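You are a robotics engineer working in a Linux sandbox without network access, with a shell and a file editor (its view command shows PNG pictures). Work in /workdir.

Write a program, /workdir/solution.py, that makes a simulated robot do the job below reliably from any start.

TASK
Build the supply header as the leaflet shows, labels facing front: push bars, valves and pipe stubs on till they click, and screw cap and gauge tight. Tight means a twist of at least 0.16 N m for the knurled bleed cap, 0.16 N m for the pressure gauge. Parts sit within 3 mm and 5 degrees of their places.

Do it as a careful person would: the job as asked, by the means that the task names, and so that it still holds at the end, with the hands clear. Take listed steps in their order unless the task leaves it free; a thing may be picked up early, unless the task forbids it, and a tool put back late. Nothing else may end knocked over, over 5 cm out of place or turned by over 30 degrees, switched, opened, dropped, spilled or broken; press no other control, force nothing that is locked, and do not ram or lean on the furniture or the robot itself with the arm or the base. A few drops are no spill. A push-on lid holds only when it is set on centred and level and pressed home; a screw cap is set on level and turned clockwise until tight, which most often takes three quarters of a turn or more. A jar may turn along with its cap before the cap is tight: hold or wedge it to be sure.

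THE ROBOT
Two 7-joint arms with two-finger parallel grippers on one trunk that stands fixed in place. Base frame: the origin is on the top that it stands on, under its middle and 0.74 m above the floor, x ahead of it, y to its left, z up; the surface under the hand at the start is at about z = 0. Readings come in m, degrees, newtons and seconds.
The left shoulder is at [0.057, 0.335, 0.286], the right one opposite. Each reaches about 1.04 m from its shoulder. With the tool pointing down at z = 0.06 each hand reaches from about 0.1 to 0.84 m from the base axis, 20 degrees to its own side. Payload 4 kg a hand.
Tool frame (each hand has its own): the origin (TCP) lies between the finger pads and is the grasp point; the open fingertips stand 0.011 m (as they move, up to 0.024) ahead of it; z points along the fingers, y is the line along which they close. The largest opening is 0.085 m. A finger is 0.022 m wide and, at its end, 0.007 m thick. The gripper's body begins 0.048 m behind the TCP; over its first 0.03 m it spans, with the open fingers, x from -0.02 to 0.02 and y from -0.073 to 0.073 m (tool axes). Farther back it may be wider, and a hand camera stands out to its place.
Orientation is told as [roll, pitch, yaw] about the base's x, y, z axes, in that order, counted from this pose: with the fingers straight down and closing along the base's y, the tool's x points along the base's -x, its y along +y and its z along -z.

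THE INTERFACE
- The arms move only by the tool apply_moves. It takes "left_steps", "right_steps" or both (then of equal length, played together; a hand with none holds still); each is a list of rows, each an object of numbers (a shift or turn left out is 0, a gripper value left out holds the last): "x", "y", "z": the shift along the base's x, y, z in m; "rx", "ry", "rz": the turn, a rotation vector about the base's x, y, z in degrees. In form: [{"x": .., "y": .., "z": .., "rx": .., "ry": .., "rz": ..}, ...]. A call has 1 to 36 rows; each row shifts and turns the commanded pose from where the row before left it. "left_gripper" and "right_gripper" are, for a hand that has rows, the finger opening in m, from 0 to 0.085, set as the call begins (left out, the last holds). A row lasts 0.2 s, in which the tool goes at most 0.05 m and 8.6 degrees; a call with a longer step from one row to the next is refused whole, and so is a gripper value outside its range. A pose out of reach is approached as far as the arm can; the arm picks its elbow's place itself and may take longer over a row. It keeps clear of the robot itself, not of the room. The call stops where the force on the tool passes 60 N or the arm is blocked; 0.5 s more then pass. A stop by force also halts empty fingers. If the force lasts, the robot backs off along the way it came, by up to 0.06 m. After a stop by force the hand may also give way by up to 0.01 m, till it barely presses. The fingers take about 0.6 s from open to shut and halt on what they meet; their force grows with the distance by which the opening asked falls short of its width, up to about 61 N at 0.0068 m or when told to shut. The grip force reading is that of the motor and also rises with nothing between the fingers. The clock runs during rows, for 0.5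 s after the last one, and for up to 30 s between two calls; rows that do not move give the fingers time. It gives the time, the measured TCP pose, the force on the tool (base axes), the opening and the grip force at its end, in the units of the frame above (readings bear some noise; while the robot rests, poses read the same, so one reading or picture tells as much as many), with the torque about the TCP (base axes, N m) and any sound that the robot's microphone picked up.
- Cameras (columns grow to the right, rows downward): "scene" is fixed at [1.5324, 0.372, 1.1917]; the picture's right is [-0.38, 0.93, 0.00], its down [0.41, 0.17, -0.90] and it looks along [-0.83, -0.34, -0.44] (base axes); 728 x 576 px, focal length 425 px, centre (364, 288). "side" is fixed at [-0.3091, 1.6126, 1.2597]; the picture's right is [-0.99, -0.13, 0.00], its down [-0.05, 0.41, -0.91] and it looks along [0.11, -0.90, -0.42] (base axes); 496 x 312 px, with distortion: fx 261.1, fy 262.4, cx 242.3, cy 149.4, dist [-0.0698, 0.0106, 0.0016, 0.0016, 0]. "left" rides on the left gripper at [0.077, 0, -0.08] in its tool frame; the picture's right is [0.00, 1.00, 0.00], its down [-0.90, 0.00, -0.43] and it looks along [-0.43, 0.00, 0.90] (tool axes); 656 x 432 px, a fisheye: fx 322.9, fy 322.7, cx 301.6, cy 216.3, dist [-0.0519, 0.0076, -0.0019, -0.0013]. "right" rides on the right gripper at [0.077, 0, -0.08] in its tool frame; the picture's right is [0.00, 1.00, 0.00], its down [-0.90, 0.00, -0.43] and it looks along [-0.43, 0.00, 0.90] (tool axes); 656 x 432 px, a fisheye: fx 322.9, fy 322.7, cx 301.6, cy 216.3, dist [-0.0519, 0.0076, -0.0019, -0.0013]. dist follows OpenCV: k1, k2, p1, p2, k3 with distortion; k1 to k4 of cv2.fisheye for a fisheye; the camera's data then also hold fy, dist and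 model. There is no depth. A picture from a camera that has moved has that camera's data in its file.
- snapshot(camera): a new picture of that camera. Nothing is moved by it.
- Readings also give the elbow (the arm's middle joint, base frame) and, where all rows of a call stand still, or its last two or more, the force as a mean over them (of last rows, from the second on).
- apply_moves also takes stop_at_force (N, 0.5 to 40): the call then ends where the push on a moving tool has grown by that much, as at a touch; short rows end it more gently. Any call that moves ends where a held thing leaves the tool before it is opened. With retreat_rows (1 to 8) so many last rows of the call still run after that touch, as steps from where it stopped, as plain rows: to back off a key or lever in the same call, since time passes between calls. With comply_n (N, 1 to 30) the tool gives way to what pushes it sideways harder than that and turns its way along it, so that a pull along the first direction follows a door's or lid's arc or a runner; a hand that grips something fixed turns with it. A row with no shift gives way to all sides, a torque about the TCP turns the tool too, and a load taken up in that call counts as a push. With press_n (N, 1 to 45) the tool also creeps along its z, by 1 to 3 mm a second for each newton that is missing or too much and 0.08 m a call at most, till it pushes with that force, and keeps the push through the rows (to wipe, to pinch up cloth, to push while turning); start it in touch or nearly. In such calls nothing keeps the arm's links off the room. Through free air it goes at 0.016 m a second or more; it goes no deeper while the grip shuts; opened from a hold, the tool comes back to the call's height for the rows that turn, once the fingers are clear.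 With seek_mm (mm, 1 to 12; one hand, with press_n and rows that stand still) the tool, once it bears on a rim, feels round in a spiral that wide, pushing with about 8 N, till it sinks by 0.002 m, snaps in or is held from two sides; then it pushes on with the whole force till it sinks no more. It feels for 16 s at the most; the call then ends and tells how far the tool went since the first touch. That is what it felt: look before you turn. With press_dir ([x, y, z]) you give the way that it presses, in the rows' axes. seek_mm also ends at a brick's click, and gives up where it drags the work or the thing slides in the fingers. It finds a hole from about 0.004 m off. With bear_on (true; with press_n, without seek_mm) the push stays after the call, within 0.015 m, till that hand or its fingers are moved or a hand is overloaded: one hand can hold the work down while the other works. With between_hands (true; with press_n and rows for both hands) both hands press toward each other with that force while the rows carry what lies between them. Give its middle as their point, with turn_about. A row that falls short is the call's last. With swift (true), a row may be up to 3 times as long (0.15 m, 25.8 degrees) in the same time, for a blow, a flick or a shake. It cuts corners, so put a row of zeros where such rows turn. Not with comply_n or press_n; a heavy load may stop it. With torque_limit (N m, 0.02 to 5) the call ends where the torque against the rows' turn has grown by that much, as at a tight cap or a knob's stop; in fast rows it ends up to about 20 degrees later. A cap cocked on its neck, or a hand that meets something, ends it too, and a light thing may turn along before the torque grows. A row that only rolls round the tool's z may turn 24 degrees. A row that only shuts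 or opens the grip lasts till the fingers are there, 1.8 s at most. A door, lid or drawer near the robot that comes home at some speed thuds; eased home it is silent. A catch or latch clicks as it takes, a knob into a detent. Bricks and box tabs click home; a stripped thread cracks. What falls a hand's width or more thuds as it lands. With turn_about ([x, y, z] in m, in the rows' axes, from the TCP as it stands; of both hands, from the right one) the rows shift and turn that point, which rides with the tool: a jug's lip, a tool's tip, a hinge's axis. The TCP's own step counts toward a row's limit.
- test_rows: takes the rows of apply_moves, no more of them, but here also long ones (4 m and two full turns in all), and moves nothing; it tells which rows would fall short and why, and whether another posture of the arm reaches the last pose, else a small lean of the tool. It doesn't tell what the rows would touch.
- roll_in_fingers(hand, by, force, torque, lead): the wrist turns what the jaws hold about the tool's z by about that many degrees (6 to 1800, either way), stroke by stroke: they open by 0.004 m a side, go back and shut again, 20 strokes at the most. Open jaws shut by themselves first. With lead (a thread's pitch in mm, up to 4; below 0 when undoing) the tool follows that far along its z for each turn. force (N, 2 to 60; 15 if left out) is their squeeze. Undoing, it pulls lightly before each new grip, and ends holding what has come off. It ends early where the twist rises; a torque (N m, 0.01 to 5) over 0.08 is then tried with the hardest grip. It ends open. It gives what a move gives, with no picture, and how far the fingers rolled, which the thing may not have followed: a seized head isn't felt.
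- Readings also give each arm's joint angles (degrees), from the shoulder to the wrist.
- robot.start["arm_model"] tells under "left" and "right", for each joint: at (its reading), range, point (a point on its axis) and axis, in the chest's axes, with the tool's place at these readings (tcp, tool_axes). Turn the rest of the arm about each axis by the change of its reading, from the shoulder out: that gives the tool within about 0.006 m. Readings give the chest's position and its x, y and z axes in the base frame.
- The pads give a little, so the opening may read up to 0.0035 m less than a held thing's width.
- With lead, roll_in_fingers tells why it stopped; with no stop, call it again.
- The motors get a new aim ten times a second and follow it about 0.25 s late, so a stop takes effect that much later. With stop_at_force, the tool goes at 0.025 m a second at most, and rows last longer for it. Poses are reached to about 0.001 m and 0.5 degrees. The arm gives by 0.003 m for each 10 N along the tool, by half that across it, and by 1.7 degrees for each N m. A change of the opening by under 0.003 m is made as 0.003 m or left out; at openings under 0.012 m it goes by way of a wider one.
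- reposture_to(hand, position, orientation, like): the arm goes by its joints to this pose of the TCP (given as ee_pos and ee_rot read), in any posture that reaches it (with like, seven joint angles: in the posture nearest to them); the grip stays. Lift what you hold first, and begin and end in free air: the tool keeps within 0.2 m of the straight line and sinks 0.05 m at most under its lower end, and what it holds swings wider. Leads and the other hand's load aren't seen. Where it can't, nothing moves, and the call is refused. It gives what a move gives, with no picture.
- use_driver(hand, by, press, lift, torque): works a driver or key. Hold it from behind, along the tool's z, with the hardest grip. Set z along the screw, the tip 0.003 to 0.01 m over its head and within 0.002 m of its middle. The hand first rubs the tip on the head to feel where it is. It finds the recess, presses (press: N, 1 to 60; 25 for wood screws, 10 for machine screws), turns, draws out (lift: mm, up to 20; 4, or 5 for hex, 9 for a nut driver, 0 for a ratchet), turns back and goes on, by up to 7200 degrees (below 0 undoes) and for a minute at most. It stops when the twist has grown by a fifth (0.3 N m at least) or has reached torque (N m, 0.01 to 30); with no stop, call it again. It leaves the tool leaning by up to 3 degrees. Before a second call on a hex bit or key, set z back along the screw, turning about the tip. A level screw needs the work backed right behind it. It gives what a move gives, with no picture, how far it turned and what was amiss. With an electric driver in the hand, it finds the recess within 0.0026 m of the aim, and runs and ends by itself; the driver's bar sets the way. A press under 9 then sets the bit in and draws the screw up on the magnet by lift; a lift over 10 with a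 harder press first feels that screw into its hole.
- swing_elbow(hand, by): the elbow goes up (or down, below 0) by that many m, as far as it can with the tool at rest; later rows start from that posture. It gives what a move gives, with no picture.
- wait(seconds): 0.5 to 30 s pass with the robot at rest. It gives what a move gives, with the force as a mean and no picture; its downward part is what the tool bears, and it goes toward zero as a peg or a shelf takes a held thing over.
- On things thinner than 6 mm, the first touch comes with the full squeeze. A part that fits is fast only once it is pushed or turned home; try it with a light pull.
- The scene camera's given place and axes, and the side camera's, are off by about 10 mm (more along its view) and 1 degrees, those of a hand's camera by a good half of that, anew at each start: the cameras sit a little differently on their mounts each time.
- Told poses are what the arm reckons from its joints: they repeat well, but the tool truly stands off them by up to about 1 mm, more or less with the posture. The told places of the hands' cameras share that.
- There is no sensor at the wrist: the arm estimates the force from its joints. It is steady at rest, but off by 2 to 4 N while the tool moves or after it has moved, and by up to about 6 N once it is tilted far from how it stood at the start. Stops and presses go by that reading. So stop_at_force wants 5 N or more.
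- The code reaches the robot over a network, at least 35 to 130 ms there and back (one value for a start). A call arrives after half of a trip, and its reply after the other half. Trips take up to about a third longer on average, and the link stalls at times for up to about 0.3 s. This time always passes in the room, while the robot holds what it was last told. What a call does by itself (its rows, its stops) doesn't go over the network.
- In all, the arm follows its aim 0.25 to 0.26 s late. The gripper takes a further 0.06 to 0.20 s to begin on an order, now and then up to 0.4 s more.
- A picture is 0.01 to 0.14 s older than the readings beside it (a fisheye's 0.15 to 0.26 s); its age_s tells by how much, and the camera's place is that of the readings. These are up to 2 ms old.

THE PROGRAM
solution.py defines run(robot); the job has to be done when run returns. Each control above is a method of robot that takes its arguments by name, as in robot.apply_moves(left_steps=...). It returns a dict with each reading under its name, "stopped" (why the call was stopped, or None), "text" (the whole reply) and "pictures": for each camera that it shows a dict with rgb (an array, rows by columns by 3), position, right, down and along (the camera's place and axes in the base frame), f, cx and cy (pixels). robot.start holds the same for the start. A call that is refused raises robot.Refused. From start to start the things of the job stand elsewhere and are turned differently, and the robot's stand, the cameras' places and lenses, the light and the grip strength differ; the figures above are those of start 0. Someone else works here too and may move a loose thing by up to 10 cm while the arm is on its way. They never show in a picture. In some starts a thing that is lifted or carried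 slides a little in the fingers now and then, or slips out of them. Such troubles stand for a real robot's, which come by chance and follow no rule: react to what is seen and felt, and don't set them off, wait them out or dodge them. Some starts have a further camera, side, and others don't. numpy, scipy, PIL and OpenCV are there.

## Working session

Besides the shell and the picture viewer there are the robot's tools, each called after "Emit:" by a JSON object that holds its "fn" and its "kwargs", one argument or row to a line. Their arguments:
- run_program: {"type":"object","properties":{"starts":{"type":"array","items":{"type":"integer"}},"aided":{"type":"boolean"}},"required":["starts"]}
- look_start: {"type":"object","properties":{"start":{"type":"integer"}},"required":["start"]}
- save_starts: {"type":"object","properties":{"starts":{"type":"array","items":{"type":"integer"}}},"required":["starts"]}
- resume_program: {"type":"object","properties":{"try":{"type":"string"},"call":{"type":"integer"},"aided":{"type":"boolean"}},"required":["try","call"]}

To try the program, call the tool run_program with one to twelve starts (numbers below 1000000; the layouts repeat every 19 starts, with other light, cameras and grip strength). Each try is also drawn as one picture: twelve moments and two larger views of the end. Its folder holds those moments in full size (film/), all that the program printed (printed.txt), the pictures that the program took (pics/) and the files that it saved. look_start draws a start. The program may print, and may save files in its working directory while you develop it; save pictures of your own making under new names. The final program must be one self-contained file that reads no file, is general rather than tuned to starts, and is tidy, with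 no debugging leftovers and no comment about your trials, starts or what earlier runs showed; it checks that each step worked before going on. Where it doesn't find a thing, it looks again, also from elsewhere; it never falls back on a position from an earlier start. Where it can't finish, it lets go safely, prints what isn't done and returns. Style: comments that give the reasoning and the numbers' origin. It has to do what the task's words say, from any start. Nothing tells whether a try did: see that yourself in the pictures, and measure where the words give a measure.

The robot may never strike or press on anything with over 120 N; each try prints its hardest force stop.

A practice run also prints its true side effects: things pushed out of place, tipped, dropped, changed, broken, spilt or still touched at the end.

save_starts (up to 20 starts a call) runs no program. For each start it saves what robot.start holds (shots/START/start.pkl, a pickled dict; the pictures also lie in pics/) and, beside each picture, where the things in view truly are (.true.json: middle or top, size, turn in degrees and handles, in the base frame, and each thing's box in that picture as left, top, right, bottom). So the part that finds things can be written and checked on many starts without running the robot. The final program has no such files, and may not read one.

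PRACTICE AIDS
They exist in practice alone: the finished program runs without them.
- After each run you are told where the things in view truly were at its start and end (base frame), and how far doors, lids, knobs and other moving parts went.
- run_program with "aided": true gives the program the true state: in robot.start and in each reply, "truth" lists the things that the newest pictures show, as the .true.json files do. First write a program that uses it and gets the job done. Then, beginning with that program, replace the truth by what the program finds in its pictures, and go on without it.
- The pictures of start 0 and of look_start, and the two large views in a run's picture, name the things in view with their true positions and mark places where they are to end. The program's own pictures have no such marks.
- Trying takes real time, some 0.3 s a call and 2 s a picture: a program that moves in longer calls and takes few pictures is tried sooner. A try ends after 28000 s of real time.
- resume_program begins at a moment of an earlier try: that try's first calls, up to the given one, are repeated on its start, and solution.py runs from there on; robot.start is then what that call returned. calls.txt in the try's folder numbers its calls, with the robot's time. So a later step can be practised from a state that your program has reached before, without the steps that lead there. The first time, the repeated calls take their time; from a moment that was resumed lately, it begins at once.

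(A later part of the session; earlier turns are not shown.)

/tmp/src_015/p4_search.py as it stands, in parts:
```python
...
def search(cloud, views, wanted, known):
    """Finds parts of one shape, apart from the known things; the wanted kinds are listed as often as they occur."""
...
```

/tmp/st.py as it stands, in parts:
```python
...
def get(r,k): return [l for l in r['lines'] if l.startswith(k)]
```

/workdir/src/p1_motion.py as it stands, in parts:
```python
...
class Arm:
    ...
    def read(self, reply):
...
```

```bash
cd /workdir && cat dev/build.py dev/common.py dev/tail.py dev/lib.py; cat /tmp/t16.py; cat /tmp/t8.py; ls dev runs | head -150
```

```text
import sys,glob,re
parts=''.join(open(f).read() for f in sorted(glob.glob('/workdir/src/p[0-9]*.py')))
if sys.argv[1]=='final':
    s=''.join(l for l in parts.splitlines(True) if not re.match(r'\s*P\(',l))
else:
    s=parts+open('/workdir/dev/common.py').read()+('' if sys.argv[1]=='dev' else open('/workdir/dev/'+sys.argv[1]+'.py').read())+open('/workdir/dev/tail.py').read()
compile(s,'solution.py','exec'); open('/workdir/solution.py','w').write(s); print(len(s.splitlines()),'lines')

import pickle, time
LOG=open('log.txt','w'); T0=time.time(); NOW=[0.0]; TRUTH={}; REC=[]
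def P(*a):
    if a[0] is not None: print('%6.1f'%NOW[0],*a,file=LOG,flush=True)
def brief(k):
    o=[]
    for n,v in k.items():
        if n.endswith('_steps'):
            s=np.array([[r.get(c,0) for c in('x','y','z','rx','ry','rz')] for r in v]).sum(0)
            o.append(f"{n[0]}x{len(v)}{np.round(s*[1e3,1e3,1e3,1,1,1],1).tolist()}")
        else: o.append(f"{n}={np.round(v,3).tolist() if not isinstance(v,(str,bool)) else v}")
    return ' '.join(o)
class Spy:
    "records calls; hides the truth from the program"
    def __init__(s,r):
        s.r=r; s.Refused=r.Refused; s.start=dict(r.start); s.n=0; s.f=open('trace.txt','w'); s.last=r.start
        s.truth=s.start.pop('truth',None); REC.append(dict(start=s.start,truth=s.truth))
    def __getattr__(s,name):
        def call(**k):
            s.n+=1
            try: r=getattr(s.r,name)(**k)
            except s.Refused as e: print(s.n,name,brief(k),'REFUSED',e,file=s.f,flush=True); raise
            if 'truth' in r: s.truth=r.pop('truth')
            if s.n%40==0: pickle.dump(REC,open('rec.pkl','wb'))
            t=''
            if 'time' in r:
                NOW[0]=r['time']; s.last=r; h=k.get('hand') or ('left' if 'left_steps' in k else 'right' if 'right_steps' in k else None)
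                if h: t=f"p{np.round(np.array(r[h+'_ee_pos'])*1e3,1).tolist()} r{r[h+'_ee_rot']} F{r.get(h+'_mean force',r[h+'_wrist_force'])} T{r[h+'_torque']} w{r[h+'_grip_width']}"
            keys=('left_','right_','time','chest')
            x=' | '.join(l for l in r['text'].split('\n') if not l.startswith(keys)) if name!='snapshot' else ''
            print(s.n,'%.1f'%NOW[0],name,brief(k),'->',t,x[:420],file=s.f,flush=True)
            if name=='snapshot':
                c=k['camera']; REC.append(dict(n=s.n,hand=c,pic={a:b for a,b in r['pictures'][c].items() if a!='rgb'},reply={a:b for a,b in s.last.items() if a not in('pictures','text')},truth=s.truth))
            return r
        return call
def kindof(n):
    c=RED if ('red' in n or 'hot' in n) else BLUE
    return BAR[c] if 'bar' in n else VALVE[c] if 'valve' in n else STUB[c] if 'stub' in n else CAP if 'cap' in n else GAUGE
def fmt(a,b):
    d=between(a,b); return '(%.1f %.1f %.1f|%.1f %.1f %.1f)'%(*(d[:3]*1e3),*np.degrees(d[3:]))
def truthof(part,pose=None):
    m=carry(part.pose if pose is None else pose,part.shape.middle); c=[t for t in (SPY.truth or []) if kindof(t['name']) is part.kind]
    return min(c,key=lambda t:np.linalg.norm(m-t['centre'])) if c else None
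def err1(part,pose):
    t=truthof(part,pose)
    if t is None: return '?'
    e=(np.array(t['centre'])-carry(pose,part.shape.middle))*1e3; dy=0 if part.kind.round or t['tilt']>5 else wrapped(t['yaw']+90-heading(pose[:3,0]))
    return 'true(%.1f %.1f %.1f|yaw %.1f tilt %d/%.0f)'%(*e,dy,t['tilt'],angle(pose[:3,2],UP))
def errors(parts):
    if len(parts)==1: return err1(parts[0],parts[0].pose)
    return [(p.kind.name,p.middle.round(3).tolist()) for p in parts if p.kind is not RACK and p.pose[2,2]<.9]
def offseat(F,step,part=None):
    if part is not None: return err1(part,F.seat(step))
    return err1(F.move.part,F.move.arm.pose@F.held)
def inhand(F,view):
    arm,part=F.move.arm,F.move.part; pads=arm.pose@shift(0,0,.015); o=Part(part.kind,part.pose); others=F.bench.things(but=part)
    c=agreement(part,others,[view]); e=fit(o,others,[view],(.3,.3,5,.3,8,1),(8,4,2,2),pads)
    return 'col %.2f loose %.2f '%(c,e)+fmt(inverse(pads)@part.pose@shift(part.shape.middle),inverse(pads)@o.pose@shift(part.shape.middle))+' '+err1(part,part.pose)
def glance(F,m):
    F.bench.look(m.arm); m.part.pose=m.arm.pose@F.held; return err1(m.part,m.part.pose)
def note(F,tag,part):
    B=F.bench; T=B.things()
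    REC[-1].update(tag=tag,things=[(t.kind.name,t.pose.copy()) for t in T],index=T.index(part),nfitted=len(B.fitted),held=None if F.held is None else F.held.copy(),mount={a.name:a.mount for a in B.arms},grey={a.name:a.grey for a in B.arms})
def describe(m):
    a,b=m.tools[0],m.tools[-1]
    return f"{m.arm.name} cost {m.cost:.1f} from {m.part.middle.round(3).tolist()} lean {angle(a[:3,2],-UP):.0f}/{angle(b[:3,2],-UP):.0f} yaw {yaw_and_lean(a)[0]:.0f}/{yaw_and_lean(b)[0]:.0f} w {m.grasp.width*1e3:.0f} tip {carry(m.grasp.pose,np.array([0,0,.024]))[2]*1e3:.0f} "+('seat' if m.how==FIT else f"{'TIP' if m.how==TIP_UP else 'to'} {m.goal[:3,3].round(2).tolist()} up {m.goal[2,2]:.0f}")

_run=run
def run(robot):
    global SPY
    SPY=Spy(robot)
    try: _run(SPY)
    finally:
        pickle.dump(REC,open('rec.pkl','wb')); P('real',round(time.time()-T0))
import sys,pickle,time,glob,json
sys.path.insert(0,'/workdir/dev')
import cam as oldcam
for f in sorted(glob.glob('/workdir/src/p[0-9]*.py')): exec(compile(open(f).read(),f,'exec'))
exec(open('/workdir/dev/dims.py').read())
class FakeArm:
    def __init__(s,name,mount): s.name=name; s.mount=np.array(mount,float); s.grey=None; s.pose=np.eye(4); s.opening=.085
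def save(n,im): cv2.imwrite(n,np.clip(im,0,255).astype(np.uint8)[...,::-1])
def cropv(v,P,size,n=330):
    d=np.asarray(P)-v.pose[:3,3]; d/=np.linalg.norm(d); ex=np.cross(d,[0,0,1.]); ex/=np.linalg.norm(ex); ey=np.cross(d,ex)
    a,b=np.meshgrid(*[((np.arange(n)+.5)/n-.5)*size]*2)
    uv=v.pixels(P+a[...,None]*ex+b[...,None]*ey).astype(np.float32)
    im=np.clip(cv2.remap(v.image,uv[...,0],uv[...,1],cv2.INTER_CUBIC),0,255).astype(np.uint8)
    eye=v.pose[:3,3]
    def to(Q):
        r=Q-eye; r=r*(np.linalg.norm(P-eye)/(r@d))[:,None]+eye-P
        return (np.c_[r@ex,r@ey]/size+.5)*n-.5
    return im,to
def dots(im,uv,c):
    for p in uv: cv2.circle(im,tuple(int(x) for x in np.round(p*16)),12,c,-1,cv2.LINE_AA,4)
def allrays(v,step=1):
    H,W=v.image.shape[:2]; uv=np.stack(np.meshgrid(np.arange(0,W,step),np.arange(0,H,step)),-1).astype(float)
    a=(uv-v.centre)/v.focal; d=np.linalg.norm(a,axis=-1)+1e-9; t=d.copy()
    for i in range(12): t=d/np.polyval(v.lens,np.minimum(t,1.2)**2)
    return uv,np.concatenate([a*(np.sin(t)/d)[...,None],np.cos(t)[...,None]],-1)@v.pose[:3,:3].T
PAL=[(128,128,128),(225,190,140),(200,170,0),(255,110,0),(230,0,40),(0,60,255),(0,0,0),(0,220,220)]
def scatter(D,name,n=2500):
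    im=np.full((700,1500,3),255,np.uint8)
    def A(d): return np.c_[(d[:,0]+1.2)/3.2*740,690-(d[:,1]+2)/3.4*690]
    def B(d): return np.c_[760+(d[:,0]-d[:,1]+2)/4.8*740,690-(d[:,2]+2.6)/3.4*690]
    for t in np.arange(-2.5,3,.5):
        x=int((t+1.2)/3.2*740); y=int(690-(t+2)/3.4*690)
        if 0<=x<740: im[:,x]=225; cv2.putText(im,str(t),(x,695),0,.4,(0,0,0))
        if 0<=y<700: im[y,:740]=225; cv2.putText(im,str(t),(0,y),0,.4,(0,0,0))
        x=int(760+(t+2)/4.8*740); y=int(690-(t+2.6)/3.4*690)
        if 760<=x<1500: im[:,x]=225; cv2.putText(im,str(t),(x,695),0,.4,(0,0,0))
        if 0<=y<700: im[y,760:]=225; cv2.putText(im,str(t),(760,y),0,.4,(0,0,0))
    for k,d in D.items():
        d=d[np.random.permutation(len(d))[:n]]; dots(im,A(d),PAL[k]); dots(im,B(d),PAL[k])
    save(name,im)
def P(*a): pass
def loadsurvey(n,run='011'):
    d=pickle.load(open(f'/workdir/runs/{run}_start{n}/log.pkl','rb')); arms={k:FakeArm(k,np.zeros(6)) for k in('left','right')}; V=[]
    for e in d['views']:
        a=arms[e['hand']]; a.pose=e['pose']; a.opening=e['opening']; V.append(View(e['pic'],a))
    return V,arms,d['start']['truth']
def kindof(n):
    c=RED if ('red' in n or 'hot' in n) else BLUE
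    return BAR[c] if 'bar' in n else VALVE[c] if 'valve' in n else STUB[c] if 'stub' in n else CAP if 'cap' in n else GAUGE
def compare(parts,T):
    out=[]
    for t in T:
        k=kindof(t['name']); c=[p for p in parts if p.kind is k]
        if not c: out.append(k.name+' MISSING'); continue
        p=min(c,key=lambda p:np.linalg.norm(p.middle-t['centre'])); e=(p.middle-t['centre'])*1e3
        tilt=angle(p.pose[:3,2],UP); dy=0 if k.round or t['tilt']>5 else wrapped(heading(p.pose[:3,0])-90-t['yaw'])
        out.append((k.name,np.abs(e[:2]).max().round(1),round(dy,1),round(tilt-t['tilt'])))
    return out
def loadrec(folder):
    rec=pickle.load(open(folder+'/rec.pkl','rb'))
    class Rb: start=rec[0]['start']
    arms={k:Arm(Rb,k) for k in('right','left')}; V=[]
    files=sorted(f for f in glob.glob(folder+'/pics/*.png') if '/000_' not in f); es=[e for e in rec[1:] if 'pic' in e]
    for e,f in zip(es,files):
        a=arms[e['hand']]; a.read(e['reply']); assert e['hand'] in f
        v=View(dict(e['pic'],rgb=cv2.imread(f)[...,::-1]),a); v.n=e['n']; v.truth=e['truth']; V.append(v)
    return V,arms,rec[0]['truth'],rec
KINDS={k.name:k for k in [BOARD,RACK,CAP,GAUGE,*BAR.values(),*VALVE.values(),*STUB.values()]}
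def loadany(f):
    V,arms,T,rec=loadrec(f) if int(f[5:8])>11 else (*loadsurvey(int(f[-3:])),0)
    d=pickle.load(open(f+'/found.pkl','rb'))
    for k,a in arms.items(): a.mount=d['mount'][k]; a.grey=d['grey'][k]
    for v in V: v.place()
    return V,arms,T,[Part(KINDS[n],p) for n,p in d['parts'] if n in KINDS]
def truerack(T):
    S=[t for t in T if 'stub' in t['name']]; return shift(*np.mean([t['centre'][:2] for t in S],0),0)@turn('z',S[0]['yaw']+90)
def trueparts(T,found):
    out=[p for p in found if p.kind is BOARD]
    for t in T:
        k=kindof(t['name'])
        if t['tilt']<5: out.append(Part(k,shift(*t['centre'][:2],0)@turn('z',t['yaw']+90)@k.rests[0]))
        else: out+=[p for p in found if p.kind is k and np.linalg.norm(p.middle-t['centre'])<.004]
    return out
def errors(*a): return ''
def loadbench(f):
    V,arms,T,found=loadany(f); rec=pickle.load(open(f+'/rec.pkl','rb'))
    class Rb: start=rec[0]['start']
    B=Bench(Rb); B.board=found[0]; B.loose=found[1:]; B.clutter=pickle.load(open(f+'/found.pkl','rb'))['H']
    return B,V,T
def loadat(folder,tag=None,k=-1,rec=None):
    "bench as noted at a tagged snapshot"
    rec=rec or pickle.load(open(folder+'/rec.pkl','rb'))
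    class Rb: start=rec[0]['start']
    files=sorted(f for f in glob.glob(folder+'/pics/*.png') if '/000_' not in f); es=[e for e in rec[1:] if 'pic' in e]
    out=[]
    for e,f in zip(es,files):
        if 'tag' in e and (tag is None or e['tag']==tag): out.append((e,f))
    def make(e,f):
        B=Bench(Rb); T=[Part(KINDS[n],p) for n,p in e['things']]; B.board=T[0]; B.fitted=T[1:1+e['nfitted']]; B.loose=T[1+e['nfitted']:]
        for a in B.arms: a.mount=e['mount'][a.name]; a.grey=e['grey'][a.name]; a.read(e['reply'])
        a=B.arms[e['hand']=='left']; v=View(dict(e['pic'],rgb=cv2.imread(f)[...,::-1]),a); v.truth=e['truth']; v.n=e['n']; v.file=f
        return B,v,T[e['index']],e
    return (make(*x) for x in out) if k is None else make(*out[k])
def viewsof(folder,lo,hi,B):
    rec=pickle.load(open(folder+'/rec.pkl','rb')); V=[]
    files=sorted(f for f in glob.glob(folder+'/pics/*.png') if '/000_' not in f); es=[e for e in rec[1:] if 'pic' in e]
    for e,f in zip(es,files):
        if lo<=e['reply']['time']<=hi:
            a=B.arms[e['hand']=='left']; a.read(e['reply']); v=View(dict(e['pic'],rgb=cv2.imread(f)[...,::-1]),a); v.truth=e['truth']; v.n=e['n']; V.append(v)
    return V
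def heightmap(R,y,name,marks=(),w=.42):
    H=R.maps[0]; i0,j0=np.int32((np.array([0,y-w])-R.CORNER)/R.CELL); i1,j1=np.int32((np.array([.62,y+w])-R.CORNER)/R.CELL)
    im=cv2.applyColorMap(np.uint8(np.clip(np.sqrt(H[i0:i1,j0:j1]/.28),0,1)*255),cv2.COLORMAP_JET)[::-1,::-1]; im=cv2.resize(im,None,fx=2,fy=2,interpolation=0)
    for p in marks: cv2.circle(im,(int((y+w-p[1])/.001),int((.62-p[0])/.001)),1,(255,255,255),-1)
    if name: cv2.imwrite(name,im)
    return im
exec(open('/workdir/dev/lib.py').read())
if len(sys.argv)==1:
  for k in (BAR[RED],VALVE[RED],STUB[RED],CAP,GAUGE): print(k.name,len(grasps(k)),sum(g.firm for g in grasps(k)),sorted({round(g.width*1e3,1) for g in grasps(k)}),len(grasps(k)[0].hand.skin))
  for t in (45,52,58,70,-45,-70): print(t,[(g.clear,round(g.width*1e3,1)) for g in spigot_grasps(BAR[RED],t)])
for f in sys.argv[1:]:
    B,V,T=loadbench(f); t0=time.time(); b=B.board.pose
    bar={h:b@shift(ROWS[h]*MM,0,.024) for h in ROWS}
    steps=[(BAR[h],bar[h]) for h in ROWS]+[(GAUGE,bar[BLUE]@shift(0,-.083,.0315)),(CAP,bar[RED]@shift(0,-.083,.0315))]
    for h in ROWS: steps+=[(VALVE[h],bar[h]@shift(0,y*MM,.031)) for y in SPIGOTS[::-1]]+[(STUB[h],bar[h]@shift(0,y*MM,.0656)) for y in SPIGOTS[::-1]]
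    o=[]
    for k,seat in steps:
        for i in range(5):
            try: m=choose_move(k,seat,B)
            except Trouble as e: o.append('!!'+str(e)); break
            other=B.arms[m.arm is B.arms[0]]
            for t in (m.tools[0],m.tools[-1]):
                d=min(np.linalg.norm((p-other.shoulder)[:2]) for p in (t[:3,3],m.arm.wrist_at(t)))
                if d<.2: o.append(f"NEAR{d:.2f}{(t[:2,3]*100).round().astype(int).tolist()}".replace(' ',''))
            m.part.pose=m.goal
            for a in B.arms: a.parked=a is not m.arm
            l=[round(angle(t[:3,2],-UP)) for t in (m.tools[0],m.tools[-1])]
            tip=carry(m.grasp.pose,np.array([0,0,.024]))[2]*1e3
            o.append(f"{k.name.split()[-1][0]}{m.arm.name[0].upper()}{m.cost:.0f}"+(f"/{l[0]}" if l[0] else '')+(f"t{tip:.0f}" if k in VALVE.values() else '')+('' if m.how==FIT else f"/{l[1]}{'->' if m.how==SET_DOWN else '=TIP>'}{(m.part.middle*100).round().astype(int).tolist()}".replace(' ','')))
            if m.how==FIT: B.loose.remove(m.part); B.fitted.append(m.part); break
    print(f[-3:],round(b[1,3],2),round(time.time()-t0),' '.join(o),flush=True)
exec(open('/workdir/dev/lib.py').read())
import os
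for f in sys.argv[1:]:
    L=[]
    def P(*a): L.append(a)
    V,arms,T,rec=loadrec(f) if int(f[5:8])>11 else (*loadsurvey(int(f[-3:])),0); t0=time.time(); V=V[:12]
    balance(V)
    board=search(Cloud(V,(0.05,-0.5,0),(0.55,0.9,0.05),0.006),V,[BOARD],[])[0]
    calibrate([board],V,(12,8,4,2,2)); y=board.pose[1,3]; t1=time.time()
    c=Cloud(V,(0.03,y-.5,0),(0.55,y+.5,0.08),0.0035); t2=time.time()
    known=[board]
    for k in ([RACK],list(BAR.values()),list(VALVE.values())*3,[GAUGE],list(STUB.values())*3,[CAP]):
        known+=search(c,V,k,known)
    t3=time.time()
    m0=[a.mount.copy() for a in arms.values()]; calibrate(known,V,(3,2)); t4=time.time()
    H=carve(V,known); t5=time.time()
    r=compare(known,T); bad=[x for x in r if isinstance(x,str) or x[1]>2 or abs(x[2])>3 or abs(x[3])>3]
    acc=[(a[1],*a[3]) for a in L]; low={}
    for n,x,y in acc: n=n.split()[-1]; low.setdefault(n,[]).append((x,y))
    print(f[-3:],'t',np.diff([t0,t1,t2,t3,t4,t5]).round().astype(int),[x if isinstance(x,str) else tuple(map(str,x)) for x in bad],' '.join(f'{n}{len(v)}:{np.min(v,0)[0]}/{np.min(v,0)[1]}' for n,v in low.items()),flush=True)
    pickle.dump(dict(parts=[(p.kind.name,p.pose) for p in known],mount={k:a.mount for k,a in arms.items()},grey={k:a.grey for k,a in arms.items()},H=H),open(f+'/found.pkl','wb'))
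dev:
base.py
build.py
cam.py
colours.pkl
common.py
dims.py
lib.py
lst.py
m005.pkl
m_erect.py
m_hand.py
m_survey.py
show.py
t1.py
t2.py
tail.py
train.py

runs:
002_start0
003_start0
005_start0
006_start0
007_start0
008_start0
009_start0
010_start0
011_start101
011_start102
011_start103
011_start104
012_start0
013_start114
013_start115
013_start116
013_start117
013_start118
013_start119
013_start120
013_start121
013_start122
013_start123
013_start124
013_start125
014_start116
014_start118
014_start120
015_start114
015_start116
015_start117
015_start120
015_start121
015_start122
015_start124
015_start125
015_start126
015_start127
015_start130
015_start131
016_start133
016_start135
016_start136
016_start140
016_start141
016_start143
016_start145
016_start146
016_start147
016_start148
016_start150
016_start151
```

```bash
cd /workdir && cp -r src /tmp/src_016 && for s in 133 136 148; do echo == $s; grep -v -E "^ *[0-9.]+     [a-z]" runs/016_start$s/log.txt | grep -E "TROUBLE|cost|survey|real" | cut -c1-200; cat runs/016_start$s/printed.txt; done; cat /tmp/t20.py
```

```text
== 133
  61.9 survey 17 [('blue valve', [0.131, 0.562, 0.012])]
  61.9 red bar left cost 1.7 from [0.414, 0.428, 0.025] lean 15/15 yaw -94/-90 w 26 tip 6 seat
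 120.7 blue bar right cost 1.4 from [0.426, 0.166, 0.025] lean 0/0 yaw -81/-90 w 26 tip 3 seat
 155.0 gauge right cost 0.4 from [0.308, -0.031, 0.017] lean 0/0 yaw -87/-45 w 42 tip 13 seat
 268.5 bleed cap right cost 1.0 from [0.35, 0.122, 0.009] lean 0/0 yaw -75/-45 w 28 tip 2 seat
 380.2 red valve left cost 2.4 from [0.329, 0.609, 0.027] lean 0/0 yaw -28/-30 w 27 tip 17 seat
 413.1 red valve left cost 2.0 from [0.353, 0.55, 0.027] lean 0/0 yaw 36/30 w 27 tip 21 seat
 438.9 red valve left cost 2.3 from [0.346, 0.48, 0.027] lean 0/0 yaw 42/30 w 27 tip 17 seat
 462.8 red stub left cost 0.9 from [0.206, 0.085, 0.04] lean 0/0 yaw 119/30 w 17 tip 37 seat
 495.3 red stub left cost 1.3 from [0.176, 0.125, 0.04] lean 10/10 yaw 124/90 w 17 tip 38 seat
 521.7 red stub left cost 2.3 from [0.147, 0.165, 0.04] lean 20/20 yaw 136/-75 w 17 tip 39 seat
 549.5 blue valve left cost 5.7 from [0.233, 0.487, 0.027] lean 15/15 yaw -7/-15 w 27 tip 33 seat
 577.4 blue valve left cost 6.0 from [0.142, 0.509, 0.027] lean 15/15 yaw 14/30 w 27 tip 33 seat
 601.6 TROUBLE the blue valve is not down on its seat
 679.1 survey 6 [('blue valve', [0.131, 0.562, 0.012])]
 679.1 blue valve right cost 4.5 from [0.22, 0.328, 0.083] lean 14/15 yaw 34/30 w 27 tip 22 seat
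 715.5 TROUBLE right arm: no way to [0.224 0.328 0.18 ]
 773.2 survey 6 [('blue valve', [0.131, 0.562, 0.012])]
 773.2 blue valve right cost 6.2 from [0.22, 0.328, 0.083] lean 14/15 yaw -146/-150 w 27 tip 22 seat
 833.9 blue valve left cost 21.8 from [0.131, 0.562, 0.012] lean 15/15 yaw -165/120 w 36 tip 27 to [0.47, -0.02, 0.01] up 0
 880.6 blue valve left cost 13.7 from [0.45, -0.001, 0.012] lean 45/45 yaw -60/82 w 36 tip 29 to [0.39, 0.0, 0.0] up 1
 909.6 TROUBLE left arm: stopped in row 19 (left hand): the held thing left the tool; the commanded pose is now the measured one
 987.6 survey 4 []
 987.6 TROUBLE no blue valve is to be seen
1080.1 survey 5 [('blue valve', [0.405, 0.002, 0.012])]
1080.1 blue valve left cost 15.1 from [0.405, 0.002, 0.012] lean 45/45 yaw 2/82 w 36 tip 29 to [0.39, 0.0, 0.0] up 1
1115.6 TROUBLE the blue valve is no longer where it was
1199.7 survey 5 [('blue valve', [0.404, 0.003, 0.012])]
1199.7 blue valve right cost 18.2 from [0.404, 0.003, 0.012] lean 45/45 yaw 7/142 w 36 tip 29 to [0.45, -0.0, 0.0] up 1
1235.6 TROUBLE the blue valve is no longer where it was
1304.4 survey 5 [('blue valve', [0.406, 0.002, 0.012])]
1304.4 blue valve left cost 15.0 from [0.406, 0.002, 0.012] lean 45/45 yaw 2/82 w 36 tip 29 to [0.39, 0.0, 0.0] up 1
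1340.0 TROUBLE the blue valve is no longer where it was
1357.0 real 4676
solution.py:175: RuntimeWarning: divide by zero encountered in scalar divide
  joints = np.clip(joints + step * min(1, 0.3 / np.abs(step).max()), low, high)
Stopped: the blue valve is no longer where it was. Not fitted: blue valve, blue stub, blue stub, blue stub
== 136
  61.3 survey 17 [('blue valve', [0.213, 0.532, 0.012])]
  61.3 red bar left cost 1.7 from [0.436, 0.449, 0.025] lean 15/15 yaw -100/-90 w 26 tip 6 seat
 120.9 blue bar right cost 1.4 from [0.441, 0.152, 0.025] lean 0/0 yaw -82/-90 w 26 tip 3 seat
 159.0 gauge right cost 0.4 from [0.326, -0.028, 0.017] lean 0/0 yaw -104/-45 w 42 tip 13 seat
 277.0 bleed cap right cost 0.9 from [0.337, 0.087, 0.009] lean 0/0 yaw -122/-45 w 28 tip 2 seat
 389.7 red valve left cost 2.4 from [0.321, 0.565, 0.027] lean 0/0 yaw -34/-30 w 27 tip 17 seat
 423.5 red valve left cost 1.7 from [0.304, 0.615, 0.027] lean 0/0 yaw -35/-30 w 27 tip 17 seat
 451.3 red valve left cost 1.7 from [0.332, 0.507, 0.027] lean 0/0 yaw -3/-30 w 27 tip 17 seat
 487.0 red stub left cost 0.9 from [0.202, 0.014, 0.04] lean 0/0 yaw 108/30 w 17 tip 37 seat
 517.7 red stub left cost 0.5 from [0.224, 0.059, 0.04] lean 0/0 yaw 140/60 w 17 tip 37 seat
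 545.9 red stub left cost 0.5 from [0.18, -0.031, 0.04] lean 0/0 yaw 145/-60 w 17 tip 37 seat
 617.1 blue valve left cost 5.5 from [0.166, 0.61, 0.027] lean 15/15 yaw -27/-15 w 27 tip 33 seat
 640.2 TROUBLE left arm: a pose was out of reach
 738.5 survey 7 [('blue valve', [0.213, 0.532, 0.012]), ('blue valve', [0.244, 0.237, 0.03])]
 738.5 blue valve left cost 9.4 from [0.122, 0.479, 0.027] lean 30/30 yaw -159/-165 w 27 tip 34 seat
 807.1 blue valve left cost 15.4 from [0.213, 0.532, 0.012] lean 30/60 yaw -73/-128 w 36 tip 28 to [0.43, 0.16, 0.0] up 1
 860.8 blue valve right cost 2.2 from [0.43, 0.16, 0.027] lean 0/0 yaw -90/-30 w 27 tip 17 seat
 884.6 TROUBLE right arm: stopped in row 4 (right hand): the held thing left the tool; the commanded pose is now the measured one
 944.1 survey 6 [('blue valve', [0.367, 0.108, 0.012]), ('blue valve', [0.246, 0.236, 0.03])]
 944.1 blue valve right cost 14.9 from [0.367, 0.108, 0.012] lean 30/60 yaw -20/-158 w 36 tip 28 to [0.45, 0.1, 0.0] up 1
1010.3 blue valve right cost 1.7 from [0.45, 0.1, 0.027] lean 0/0 yaw -120/-30 w 27 tip 17 seat
1042.0 TROUBLE no blue valve can be got to its seat
1121.9 survey 5 [('blue valve', [0.245, 0.236, 0.031])]
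1121.9 TROUBLE no blue valve can be got to its seat
1224.1 survey 5 [('blue valve', [0.246, 0.236, 0.031])]
1224.1 TROUBLE no blue valve can be got to its seat
1320.8 survey 5 [('blue valve', [0.244, 0.236, 0.031])]
1320.8 TROUBLE no blue valve can be got to its seat
1422.9 survey 5 [('blue valve', [0.246, 0.236, 0.031])]
1422.9 TROUBLE no blue valve can be got to its seat
1459.2 real 5086
Stopped: no blue valve can be got to its seat. Not fitted: blue valve, blue stub, blue stub, blue stub
== 148
  73.1 survey 17 [('red valve', [0.31, 0.22, 0.012])]
  73.1 red bar left cost 0.4 from [0.416, 0.161, 0.025] lean 0/0 yaw 105/90 w 26 tip 3 seat
 131.2 blue bar left cost 0.9 from [0.427, -0.131, 0.025] lean 0/0 yaw 83/90 w 26 tip 3 seat
 155.3 gauge right cost 0.7 from [0.377, -0.288, 0.017] lean 0/0 yaw -153/-45 w 42 tip 13 seat
 176.6 TROUBLE right arm: stopped in row 2 (right hand): the held thing left the tool; the commanded pose is now the measured one
 274.1 survey 15 [('red valve', [0.31, 0.219, 0.012])]
 274.1 gauge right cost 0.7 from [0.379, -0.291, 0.017] lean 0/0 yaw -159/-45 w 42 tip 13 seat
 424.1 bleed cap right cost 0.9 from [0.367, -0.15, 0.009] lean 0/0 yaw 169/-45 w 28 tip 2 seat
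 537.3 red valve left cost 2.0 from [0.333, 0.319, 0.027] lean 0/0 yaw -16/-15 w 27 tip 17 seat
 571.0 red valve left cost 2.1 from [0.291, 0.37, 0.027] lean 15/15 yaw 17/15 w 27 tip 18 seat
 600.0 TROUBLE no red valve can be got to its seat
 684.5 survey 11 [('red valve', [0.31, 0.22, 0.012])]
 684.5 TROUBLE no red valve can be got to its seat
 804.5 survey 11 [('red valve', [0.31, 0.219, 0.012])]
 804.5 TROUBLE no red valve can be got to its seat
 907.5 survey 11 [('red valve', [0.31, 0.22, 0.012])]
 907.5 TROUBLE no red valve can be got to its seat
1012.7 survey 11 [('red valve', [0.31, 0.22, 0.012])]
1012.7 TROUBLE no red valve can be got to its seat
1051.7 real 3532
Stopped: no red valve can be got to its seat. Not fitted: red valve, red stub, red stub, red stub, blue valve, blue valve, blue valve, blue stub, blue stub, blue stub
exec(open('/workdir/dev/lib.py').read())
f='runs/016_start148'
B,v,p,e=loadat(f,'inspect'); B.loose.remove(p); B.fitted.append(p)
V=viewsof(f,600,685,B); B.clutter=carve(V,B.things())
part=[q for q in B.loose if q.kind is VALVE[RED]][0]; print(part.pose.round(3))
R=B.relief(but=part); heightmap(R,.1,'/tmp/a.png',part.corners)
pl=Place(part.kind,part.pose,B.arms,R); print(np.isfinite(pl.costs).sum(1))
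for g,G in enumerate(grasps(part.kind)):
    t=part.pose@G.pose
    if abs(t[2,1])<.1 and t[2,2]<-.45: print(round(angle(t[:3,2],-UP)),round(yaw_and_lean(t)[0]),[round(effort(a,t),1) for a in B.arms],round(R.gap(carry(t,G.hand.skin),2)*1e3,1),round(R.gap(carry(t,G.hand.skin),0)*1e3,1))
```

```bash
cd /workdir && grep -n "left the tool" runs/01[456]*/trace.txt | cut -c1-210; echo; grep -h -E "TROUBLE" runs/015*/log.txt runs/016*/log.txt | cut -c8-70 | sed -E 's/row [0-9]+/row N/; s/\[.*//' | sort | uniq -c | sort -rn
```

```text
runs/015_start114/trace.txt:64:64 118.1 apply_moves lx16[291.4, 56.4, 0.7, 0.0, 0.0, -74.6] -> p[159.1, 574.8, 160.6] r[0.1, 44.5, 11.0] F[-1.9, 0.2, -1.7] T[0.13, -0.35, 0.26] w0.0 left joints allow a turn abo
runs/015_start126/trace.txt:113:113 212.8 reposture_to hand=left position=[0.219, 0.272, 0.38] orientation=[-0.384, 45.1, 51.799] like=[-32.663, 3.057, -11.444, 107.018, -22.263, 109.058, 149.23] -> p[271.1, 31
runs/016_start133/trace.txt:472:472 909.6 apply_moves lx33[-48.2, -4.6, 20.1, -13.0, 67.4, 142.1] -> p[416.7, 14.2, 104.1] r[0.2, 2.6, 15.5] F[0.6, 0.6, -1.1] T[-0.19, -0.02, -0.08] w0.0 left joints allow a tur
runs/016_start136/trace.txt:439:439 884.6 apply_moves rx14[-209.4, 172.6, 68.9, 0.1, 0.0, 58.1] -> p[432.1, 155.4, 211.9] r[0.1, 0.0, -87.9] F[0.2, 0.1, 2.5] T[0.19, 0.07, 0.14] w0.0 right joints allow a turn a
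runs/016_start147/trace.txt:295:295 695.6 apply_moves lx24[184.3, 247.4, 98.5, 0.1, -0.0, 149.6] -> p[269.9, 225.2, 193.1] r[-0.3, -10.0, -140.2] F[0.9, 1.6, 0.7] T[0.0, 0.1, -0.16] w0.0 left joints allow a tur
runs/016_start147/trace.txt:441:441 961.5 apply_moves lx18[107.9, -321.0, 68.8, 0.0, 0.2, 18.1] -> p[228.2, 563.9, 236.9] r[0.6, 15.1, -10.9] F[1.1, 0.4, 1.1] T[0.13, 0.03, -0.02] w0.0 left joints allow a turn 
runs/016_start148/trace.txt:105:105 176.6 apply_moves rx2[0.0, 0.0, 30.0, 0.0, 0.0, 0.0] -> p[377.7, -287.6, 67.5] r[0.3, 0.1, -153.1] F[-1.4, 0.2, 1.9] T[-0.07, -0.16, 0.05] w0.0168 right joints allow a turn a
runs/016_start150/trace.txt:62:62 109.8 apply_moves lx11[-134.3, -142.2, 38.6, 0.0, -0.2, -0.4] -> p[441.4, 437.2, 162.3] r[0.2, 15.1, -89.5] F[0.5, -0.5, -2.0] T[0.04, -0.01, -0.01] w0.0 left joints allow a tu

      5 TROUBLE no red valve can be got to its seat
      5 TROUBLE no blue valve can be got to its seat
      4 TROUBLE right arm: no way to 
      3 TROUBLE the blue valve is no longer where it was
      3 TROUBLE left arm: stopped in row N (left hand): the held thing 
      3 TROUBLE left arm: no way to 
      2 TROUBLE the fingers met something on the way down to the blue b
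      2 TROUBLE the blue valve is not down on its seat
      2 TROUBLE right arm: stopped in row N (right hand): the held thin
      2 TROUBLE left arm: stopped in row N (left hand): the held thing
      2 TROUBLE left arm: a pose was out of reach
      1 TROUBLE the red bar is no longer where it was
      1 TROUBLE the fingers met something on the way down to the red ba
      1 TROUBLE the blue valve is not in the fingers as it should be
      1 TROUBLE the bleed cap is not down on its seat
      1 TROUBLE no blue valve is to be seen
```

```bash
cd /workdir && awk '$2>600 && $2<660' runs/016_start136/trace.txt | cut -c1-520; cat /tmp/s2.py; cat /tmp/st.py
```

```text
282 600.9 apply_moves lx1[0.0, 0.0, 0.0, 0.0, 0.0, 0.0] left_gripper=0.0 -> p[306.9, 386.0, 151.5] r[-0.1, 0.2, -59.9] F[-0.56, 0.48, 0.11] T[-0.18, -0.24, -0.06] w0.0165 left joints allow a turn about the tool's z of: [280.0, -170.0]
283 601.6 apply_moves lx1[-0.0, -0.0, 0.0, 0.0, 0.0, 2.7] -> p[306.9, 385.9, 151.5] r[-0.1, 0.3, -57.3] F[0.1, 1.1, -0.4] T[-0.2, 0.0, -0.03] w0.0165 left joints allow a turn about the tool's z of: [280.0, -170.0]
284 602.6 apply_moves lx1[0.0, 0.0, 0.0, 0.0, 0.0, 0.0] left_gripper=0.029 -> p[306.8, 385.9, 151.4] r[-0.1, 0.3, -57.3] F[0.06, 0.61, -0.25] T[-0.26, -0.01, 0.0] w0.0291 left joints allow a turn about the tool's z of: [280.0, -170.0]
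285 604.3 apply_moves lx6[0.0, 0.0, 80.0, 0.0, 0.0, 0.0] -> p[306.7, 385.6, 231.2] r[0.1, 0.2, -57.2] F[0.6, 0.8, -0.8] T[-0.22, 0.18, -0.16] w0.0291 left joints allow a turn about the tool's z of: [270.0, -160.0]
286 605.4 wait seconds=0.5 ->  
287 605.4 snapshot camera=left ->  
288 606.6 apply_moves lx1[0.0, 0.0, 0.0, 0.0, 0.0, 0.0] left_gripper=0.029 -> p[306.5, 385.5, 231.0] r[0.0, 0.2, -57.2] F[0.5, 0.68, -0.73] T[-0.19, 0.16, -0.16] w0.0291 left joints allow a turn about the tool's z of: [270.0, -160.0]
289 606.6 test_rows lx4[0.3, -0.2, -80.0, -0.3, -0.1, -2.9] ->  every row is in reach
290 608.0 apply_moves lx3[0.3, -0.2, 0.0, -0.3, -0.1, -2.9] -> p[307.0, 385.6, 230.8] r[-0.1, -0.1, -60.0] F[-0.2, -0.4, -1.2] T[-0.05, 0.04, -0.15] w0.0291 left joints allow a turn about the tool's z of: [270.0, -160.0]
291 609.0 apply_moves lx2[-0.2, -0.3, -39.8, 0.0, 0.0, -0.1] -> p[306.6, 385.9, 191.3] r[-0.1, -0.1, -60.0] F[0.2, -0.2, -0.2] T[-0.17, 0.09, -0.04] w0.0291 left joints allow a turn about the tool's z of: [280.0, -170.0]
292 611.4 apply_moves lx9[0.2, -0.6, -40.3, 0.0, 0.0, -0.1] stop_at_force=10 -> p[307.0, 385.0, 150.8] r[-0.1, -0.1, -60.0] F[0.0, 0.5, -1.5] T[-0.2, 0.02, -0.12] w0.0291 left joints allow a turn about the tool's z of: [280.0, -170.0]
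293 612.5 apply_moves lx1[0.0, 0.0, 0.0, 0.0, 0.0, 0.0] left_gripper=0.0 -> p[307.2, 385.0, 150.9] r[0.0, -0.1, -60.0] F[0.35, 0.59, -1.34] T[-0.22, 0.04, -0.14] w0.0165 left joints allow a turn about the tool's z of: [280.0, -170.0]
294 613.3 apply_moves lx1[0.0, 0.0, -0.0, 0.0, 0.0, 2.5] -> p[307.2, 385.0, 150.9] r[0.1, -0.1, -57.8] F[1.9, 1.6, -0.5] T[-0.27, 0.25, -0.19] w0.0165 left joints allow a turn about the tool's z of: [280.0, -170.0]
295 614.3 apply_moves lx1[0.0, 0.0, 0.0, 0.0, 0.0, 0.0] left_gripper=0.029 -> p[307.2, 385.0, 150.8] r[0.1, -0.1, -57.7] F[1.7, 1.32, -0.83] T[-0.29, 0.28, -0.17] w0.0291 left joints allow a turn about the tool's z of: [280.0, -170.0]
296 616.0 apply_moves lx6[0.0, 0.0, 80.0, 0.0, 0.0, 0.0] -> p[307.7, 384.1, 230.5] r[0.1, -0.1, -57.7] F[1.2, 0.8, -0.3] T[-0.19, 0.19, -0.09] w0.0291 left joints allow a turn about the tool's z of: [270.0, -160.0]
297 617.1 wait seconds=0.5 ->  
298 617.1 snapshot camera=left ->  
299 617.1 test_rows lx15[-81.0, -113.7, -118.6, 9.9, 11.2, 42.7] ->  every row is in reach
300 622.0 apply_moves lx11[-133.9, 223.4, -93.9, 10.0, 11.1, 31.0] left_gripper=0.039 -> p[172.5, 607.5, 135.9] r[-0.1, 15.2, -26.6] F[0.9, -0.7, -0.6] T[-0.07, 0.25, -0.12] w0.0392 left joints allow a turn about the tool's z of: [360.0, -170.0]
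301 623.1 wait seconds=0.5 ->  
302 623.1 snapshot camera=left ->  
303 624.1 apply_moves lx2[0.9, -0.1, -39.9, -0.0, -0.1, 0.3] -> p[173.6, 608.3, 96.6] r[-0.2, 15.2, -26.1] F[2.2, 1.6, 0.5] T[-0.37, 0.36, -0.01] w0.0392 left joints allow a turn about the tool's z of: [350.0, -160.0]
304 626.5 apply_moves lx9[0.3, -1.1, -40.2, 0.1, -0.3, -0.3] stop_at_force=10 -> p[174.2, 607.0, 56.4] r[0.2, 14.9, -26.5] F[0.0, 0.5, -0.4] T[-0.2, 0.03, -0.03] w0.0392 left joints allow a turn about the tool's z of: [350.0, -150.0]
305 627.6 apply_moves lx1[0.0, 0.0, 0.0, 0.0, 0.0, 0.0] left_gripper=0.0 -> p[174.2, 607.0, 56.3] r[0.2, 14.8, -26.6] F[-0.44, 0.68, -0.85] T[-0.24, -0.01, -0.02] w0.0252 left joints allow a turn about the tool's z of: [350.0, -150.0]
306 628.6 apply_moves lx2[0.0, 0.0, 30.0, 0.0, 0.0, 0.0] -> p[173.7, 606.1, 86.5] r[0.2, 14.8, -26.6] F[0.2, 0.2, -3.0] T[-0.09, 0.1, -0.18] w0.0252 left joints allow a turn about the tool's z of: [350.0, -160.0]
307 628.6 test_rows lx25[53.0, -336.1, 25.0, 0.0, -0.0, -348.7] ->  every row is in reach
308 636.6 apply_moves lx36[96.1, -260.4, 150.2, 0.0, -0.0, -253.6] -> p[270.1, 346.3, 236.6] r[0.4, 14.9, 79.6] F[0.0, 0.6, -2.1] T[-0.22, 0.07, -0.01] w0.0252 left joints allow a turn about the tool's z of: [30.0, -360.0]
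309 640.2 apply_moves lx14[-43.0, -75.7, -81.2, -0.0, 0.0, -95.1] -> p[231.9, 276.8, 235.8] r[0.8, 14.9, -3.0] F[0.3, -0.2, -3.8] T[-0.12, 0.1, -0.12] w0.0252 left hand out of reach, approached as far as the arm can: row 11 (row 11: joint 1, 7 at its end (1 is at the shoulder); short by 0.002 m and 4.0 degrees) | left joints allow a turn about the tool's z of: [0.0, -350.0]
310 641.3 wait seconds=0.5 ->  
311 642.6 apply_moves lx3[0.0, 0.0, 30.0, 0.0, 0.0, 0.0] -> p[230.6, 276.8, 266.2] r[1.3, 14.9, -2.8] F[1.4, 1.7, -2.1] T[-0.45, 0.2, -0.12] w0.0252 left joints allow a turn about the tool's z of: [0.0, -350.0]
312 643.9 apply_moves lx5[79.1, -10.9, 113.8, -2.0, -14.8, 0.0] -> p[250.2, 273.1, 294.9] r[1.2, 11.2, -2.8] F[0.3, 1.3, -1.5] T[-0.33, 0.07, -0.15] w0.0252 left hand out of reach, approached as far as the arm can: row 3 (row 3: joint 1, 7 at its end (1 is at the shoulder); short by 0.036 m and 4.0 degrees) | left joints allow a turn about the tool's z of: [0.0, -360.0]
316 651.6 apply_moves lx34[0.0, 0.0, -170.0, 0.0, 0.0, 0.0] stop_at_force=7 -> p[249.7, 273.4, 124.1] r[1.2, 11.2, -2.9] F[1.4, 1.3, -2.1] T[-0.38, 0.25, -0.02] w0.0252 left joints allow a turn about the tool's z of: [110.0, -340.0]
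317 652.6 apply_moves lx1[0.0, 0.0, 0.0, 0.0, 0.0, 0.0] left_gripper=0.037 -> p[249.7, 273.4, 124.1] r[1.2, 11.2, -2.9] F[1.21, 1.18, -1.27] T[-0.39, 0.19, -0.01] w0.0375 left joints allow a turn about the tool's z of: [110.0, -340.0]
318 653.9 apply_moves lx4[0.0, 0.0, 60.0, 0.0, 0.0, 0.0] -> p[249.8, 273.3, 184.0] r[1.2, 11.1, -2.8] F[0.4, 1.4, -1.5] T[-0.39, 0.01, -0.05] w0.0375 left joints allow a turn about the tool's z of: [110.0, -340.0]
319 656.8 apply_moves lx5[59.2, -9.4, 196.0, -1.7, -11.0, 0.0] left_gripper=0.085 -> p[308.4, 262.5, 380.5] r[0.3, 0.0, -2.5] F[0.0, 1.6, 0.4] T[-0.33, -0.11, -0.16] w0.0848 left joints allow a turn about the tool's z of: [0.0, -360.0]
exec(open('/tmp/st.py').read())
for a in sys.argv[2:]:
    s,t=a.split(':')
    r=min((r for r in rows if r['start']==s),key=lambda r:abs(r['t']-float(t)))
    print(s,r['t'],r['desc']); print('\n'.join('   '+l[:150] for l in r['lines'] if not l.startswith('header')))
import re,sys,glob,numpy as np
run=sys.argv[1]; rows=[]
for f in sorted(glob.glob(f'/workdir/runs/{run}_*/log.txt')):
    cur=None
    for l in open(f):
        t=float(l.split()[0]); s=l[7:].rstrip()
        m=re.match(r'(\w+ ?\w*) (left|right) cost',s)
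        if m: cur=dict(start=f.split('start')[1][:-8],t=t,kind=m[1].split()[-1],arm=m[2],desc=s,lines=[]); rows.append(cur)
        elif cur is not None and not s.startswith('    '): cur['lines'].append(s.strip())
def nums(s): return np.array([float(x) for x in re.findall(r'-?\d+\.?\d*',s)])
def get(r,k): return [l for l in r['lines'] if l.startswith(k)]
```

```bash
cd /workdir && cat /tmp/s4.py; export OMP_NUM_THREADS=1 OPENBLAS_NUM_THREADS=1; cat > /tmp/s6.py <<'E'
exec(open('/tmp/st.py').read())
out=[]
for r in rows:
    if r['kind'] in('valve','stub') and r['desc'].endswith('seat'):
        yaw=float(re.search(r'yaw -?\d+/(-?\d+)',r['desc'])[1]); lean=float(re.search(r'lean \d+/(\d+)',r['desc'])[1])
        for l in get(r,'yaw'):
            m=re.match(r'yaw (\S+) true\(.*yaw (\S+) tilt',l)
            if m: out.append((r['kind'],yaw,lean,float(m[1]),float(m[2]),r['start'],r['desc'][:4],any(x.startswith('SEEK') for x in r['lines'])))
for k in('valve','stub'):
    for lo,hi in((0,20),(20,50),(50,80),(80,120),(120,181)):
        a=[o for o in out if o[0]==k and lo<=abs(o[1])<hi]
        if a:
            e=np.array([o[3]-o[4] for o in a]); print(k,lo,hi,len(a),'err rms %.2f max %.1f'%(np.sqrt((e**2).mean()),np.abs(e).max()),'true',np.sort(np.abs([o[4] for o in a]))[-6:])
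print([o for o in out if abs(o[3]-o[4])>2])
E
python3 /tmp/s6.py 016; grep -h -m3 "roll_in" runs/016_start140/trace.txt | cut -c1-700; grep -h "  roll" runs/016_start14[01]/log.txt | cut -c1-260
```

```text
exec(open('/tmp/st.py').read())
from itertools import groupby
V=[];S=[]
for s,g in groupby(rows,lambda r:r['start']):
    o=[]
    for r in g:
        y=get(r,'yaw')
        if y:
            n=[nums(l) for l in y]; lean=re.search(r'lean \d+/(\d+)',r['desc'])[1]
            (V if r['kind']=='valve' else S).extend(x[0]-x[4] for x in n)
            o.append(r['kind'][0]+r['arm'][0].upper()+lean+('*' if get(r,'SEEK') else '')+':'+'>'.join('%.0f(%.0f)'%(x[4],x[0]) for x in n))
    print(s,' '.join(o))
print(np.std(V),np.abs(V).max(),np.std(S),np.abs(S).max())
valve 0 20 24 err rms 0.66 max 1.6 true [1.  1.  1.  1.1 1.1 2. ]
valve 20 50 44 err rms 0.66 max 1.7 true [ 4.9  5.   5.  10.9 11.  11. ]
valve 120 181 9 err rms 1.46 max 2.8 true [1.  1.  1.9 2.1 4.  9. ]
stub 0 20 2 err rms 0.22 max 0.3 true [0.1 0.9]
stub 20 50 11 err rms 0.77 max 1.9 true [0.1 1.  1.  1.  1.  1. ]
stub 50 80 43 err rms 1.23 max 3.2 true [3.  3.  3.  3.1 4.  4. ]
stub 80 120 5 err rms 0.69 max 1.4 true [0.9 1.  1.  1.  1.1]
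stub 120 181 8 err rms 1.62 max 4.4 true [0.1 0.2 0.9 0.9 4.  5. ]
[('valve', -150.0, 15.0, 1.4, 4.0, '133', 'blue', False), ('valve', -165.0, 30.0, -2.8, 0.0, '136', 'blue', False), ('stub', 75.0, 10.0, 3.5, 1.0, '141', 'blue', False), ('stub', 75.0, 10.0, 3.0, 0.0, '145', 'blue', True), ('stub', 75.0, 10.0, 2.5, -0.0, '145', 'blue', True), ('stub', 75.0, 10.0, 2.2, -1.0, '145', 'blue', True), ('stub', -165.0, 10.0, -0.4, 4.0, '151', 'blue', False)]
111 240.8 roll_in_fingers hand=right by=1800 force=20 torque=0.35 lead=1.7 -> p[223.3, 217.4, 93.8] r[0.9, -0.5, 85.1] F[0.73, -0.77, 0.21] T[0.2, 0.01, 0.11] w0.0611 fingers rolled: 950.0 | strokes: 6
112 266.7 roll_in_fingers hand=right by=1800 force=20 torque=0.35 lead=1.7 -> p[223.1, 216.9, 93.4] r[-0.4, -0.8, -168.2] F[-0.47, -0.91, 0.63] T[0.26, -0.06, 0.11] w0.0611 fingers rolled: 117.0 | strokes: 3 | stopped: the twist at the wrist rose to the torque asked for
133 355.4 roll_in_fingers hand=right by=1800 force=20 torque=0.35 lead=1.7 -> p[307.3, 216.8, 82.2] r[0.3, 0.2, 64.9] F[0.65, -0.51, -0.14] T[0.14, -0.01, 0.07] w0.0411 fingers rolled: 970.0 | strokes: 6
 240.8   roll 93.8 ['fingers rolled: 950.0', 'strokes: 6']
 266.7   roll 93.4 ['fingers rolled: 117.0', 'strokes: 3', 'stopped: the twist at the wrist rose to the torque asked for']
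 355.4   roll 82.2 ['fingers rolled: 970.0', 'strokes: 6']
 380.1   roll 81.8 ['fingers rolled: 95.0', 'strokes: 3', 'stopped: the twist at the wrist rose to the torque asked for']
 253.4   roll 95.0 ['fingers rolled: 870.0', 'strokes: 6']
 290.0   roll 93.8 ['fingers rolled: 193.0', 'strokes: 4', 'stopped: the twist at the wrist rose to the torque asked for']
 375.3   roll 83.4 ['fingers rolled: 850.0', 'strokes: 6']
 421.4   roll 83.7 ['fingers rolled: 230.0', 'strokes: 5', 'stopped: the twist at the wrist rose to the torque asked for']
```

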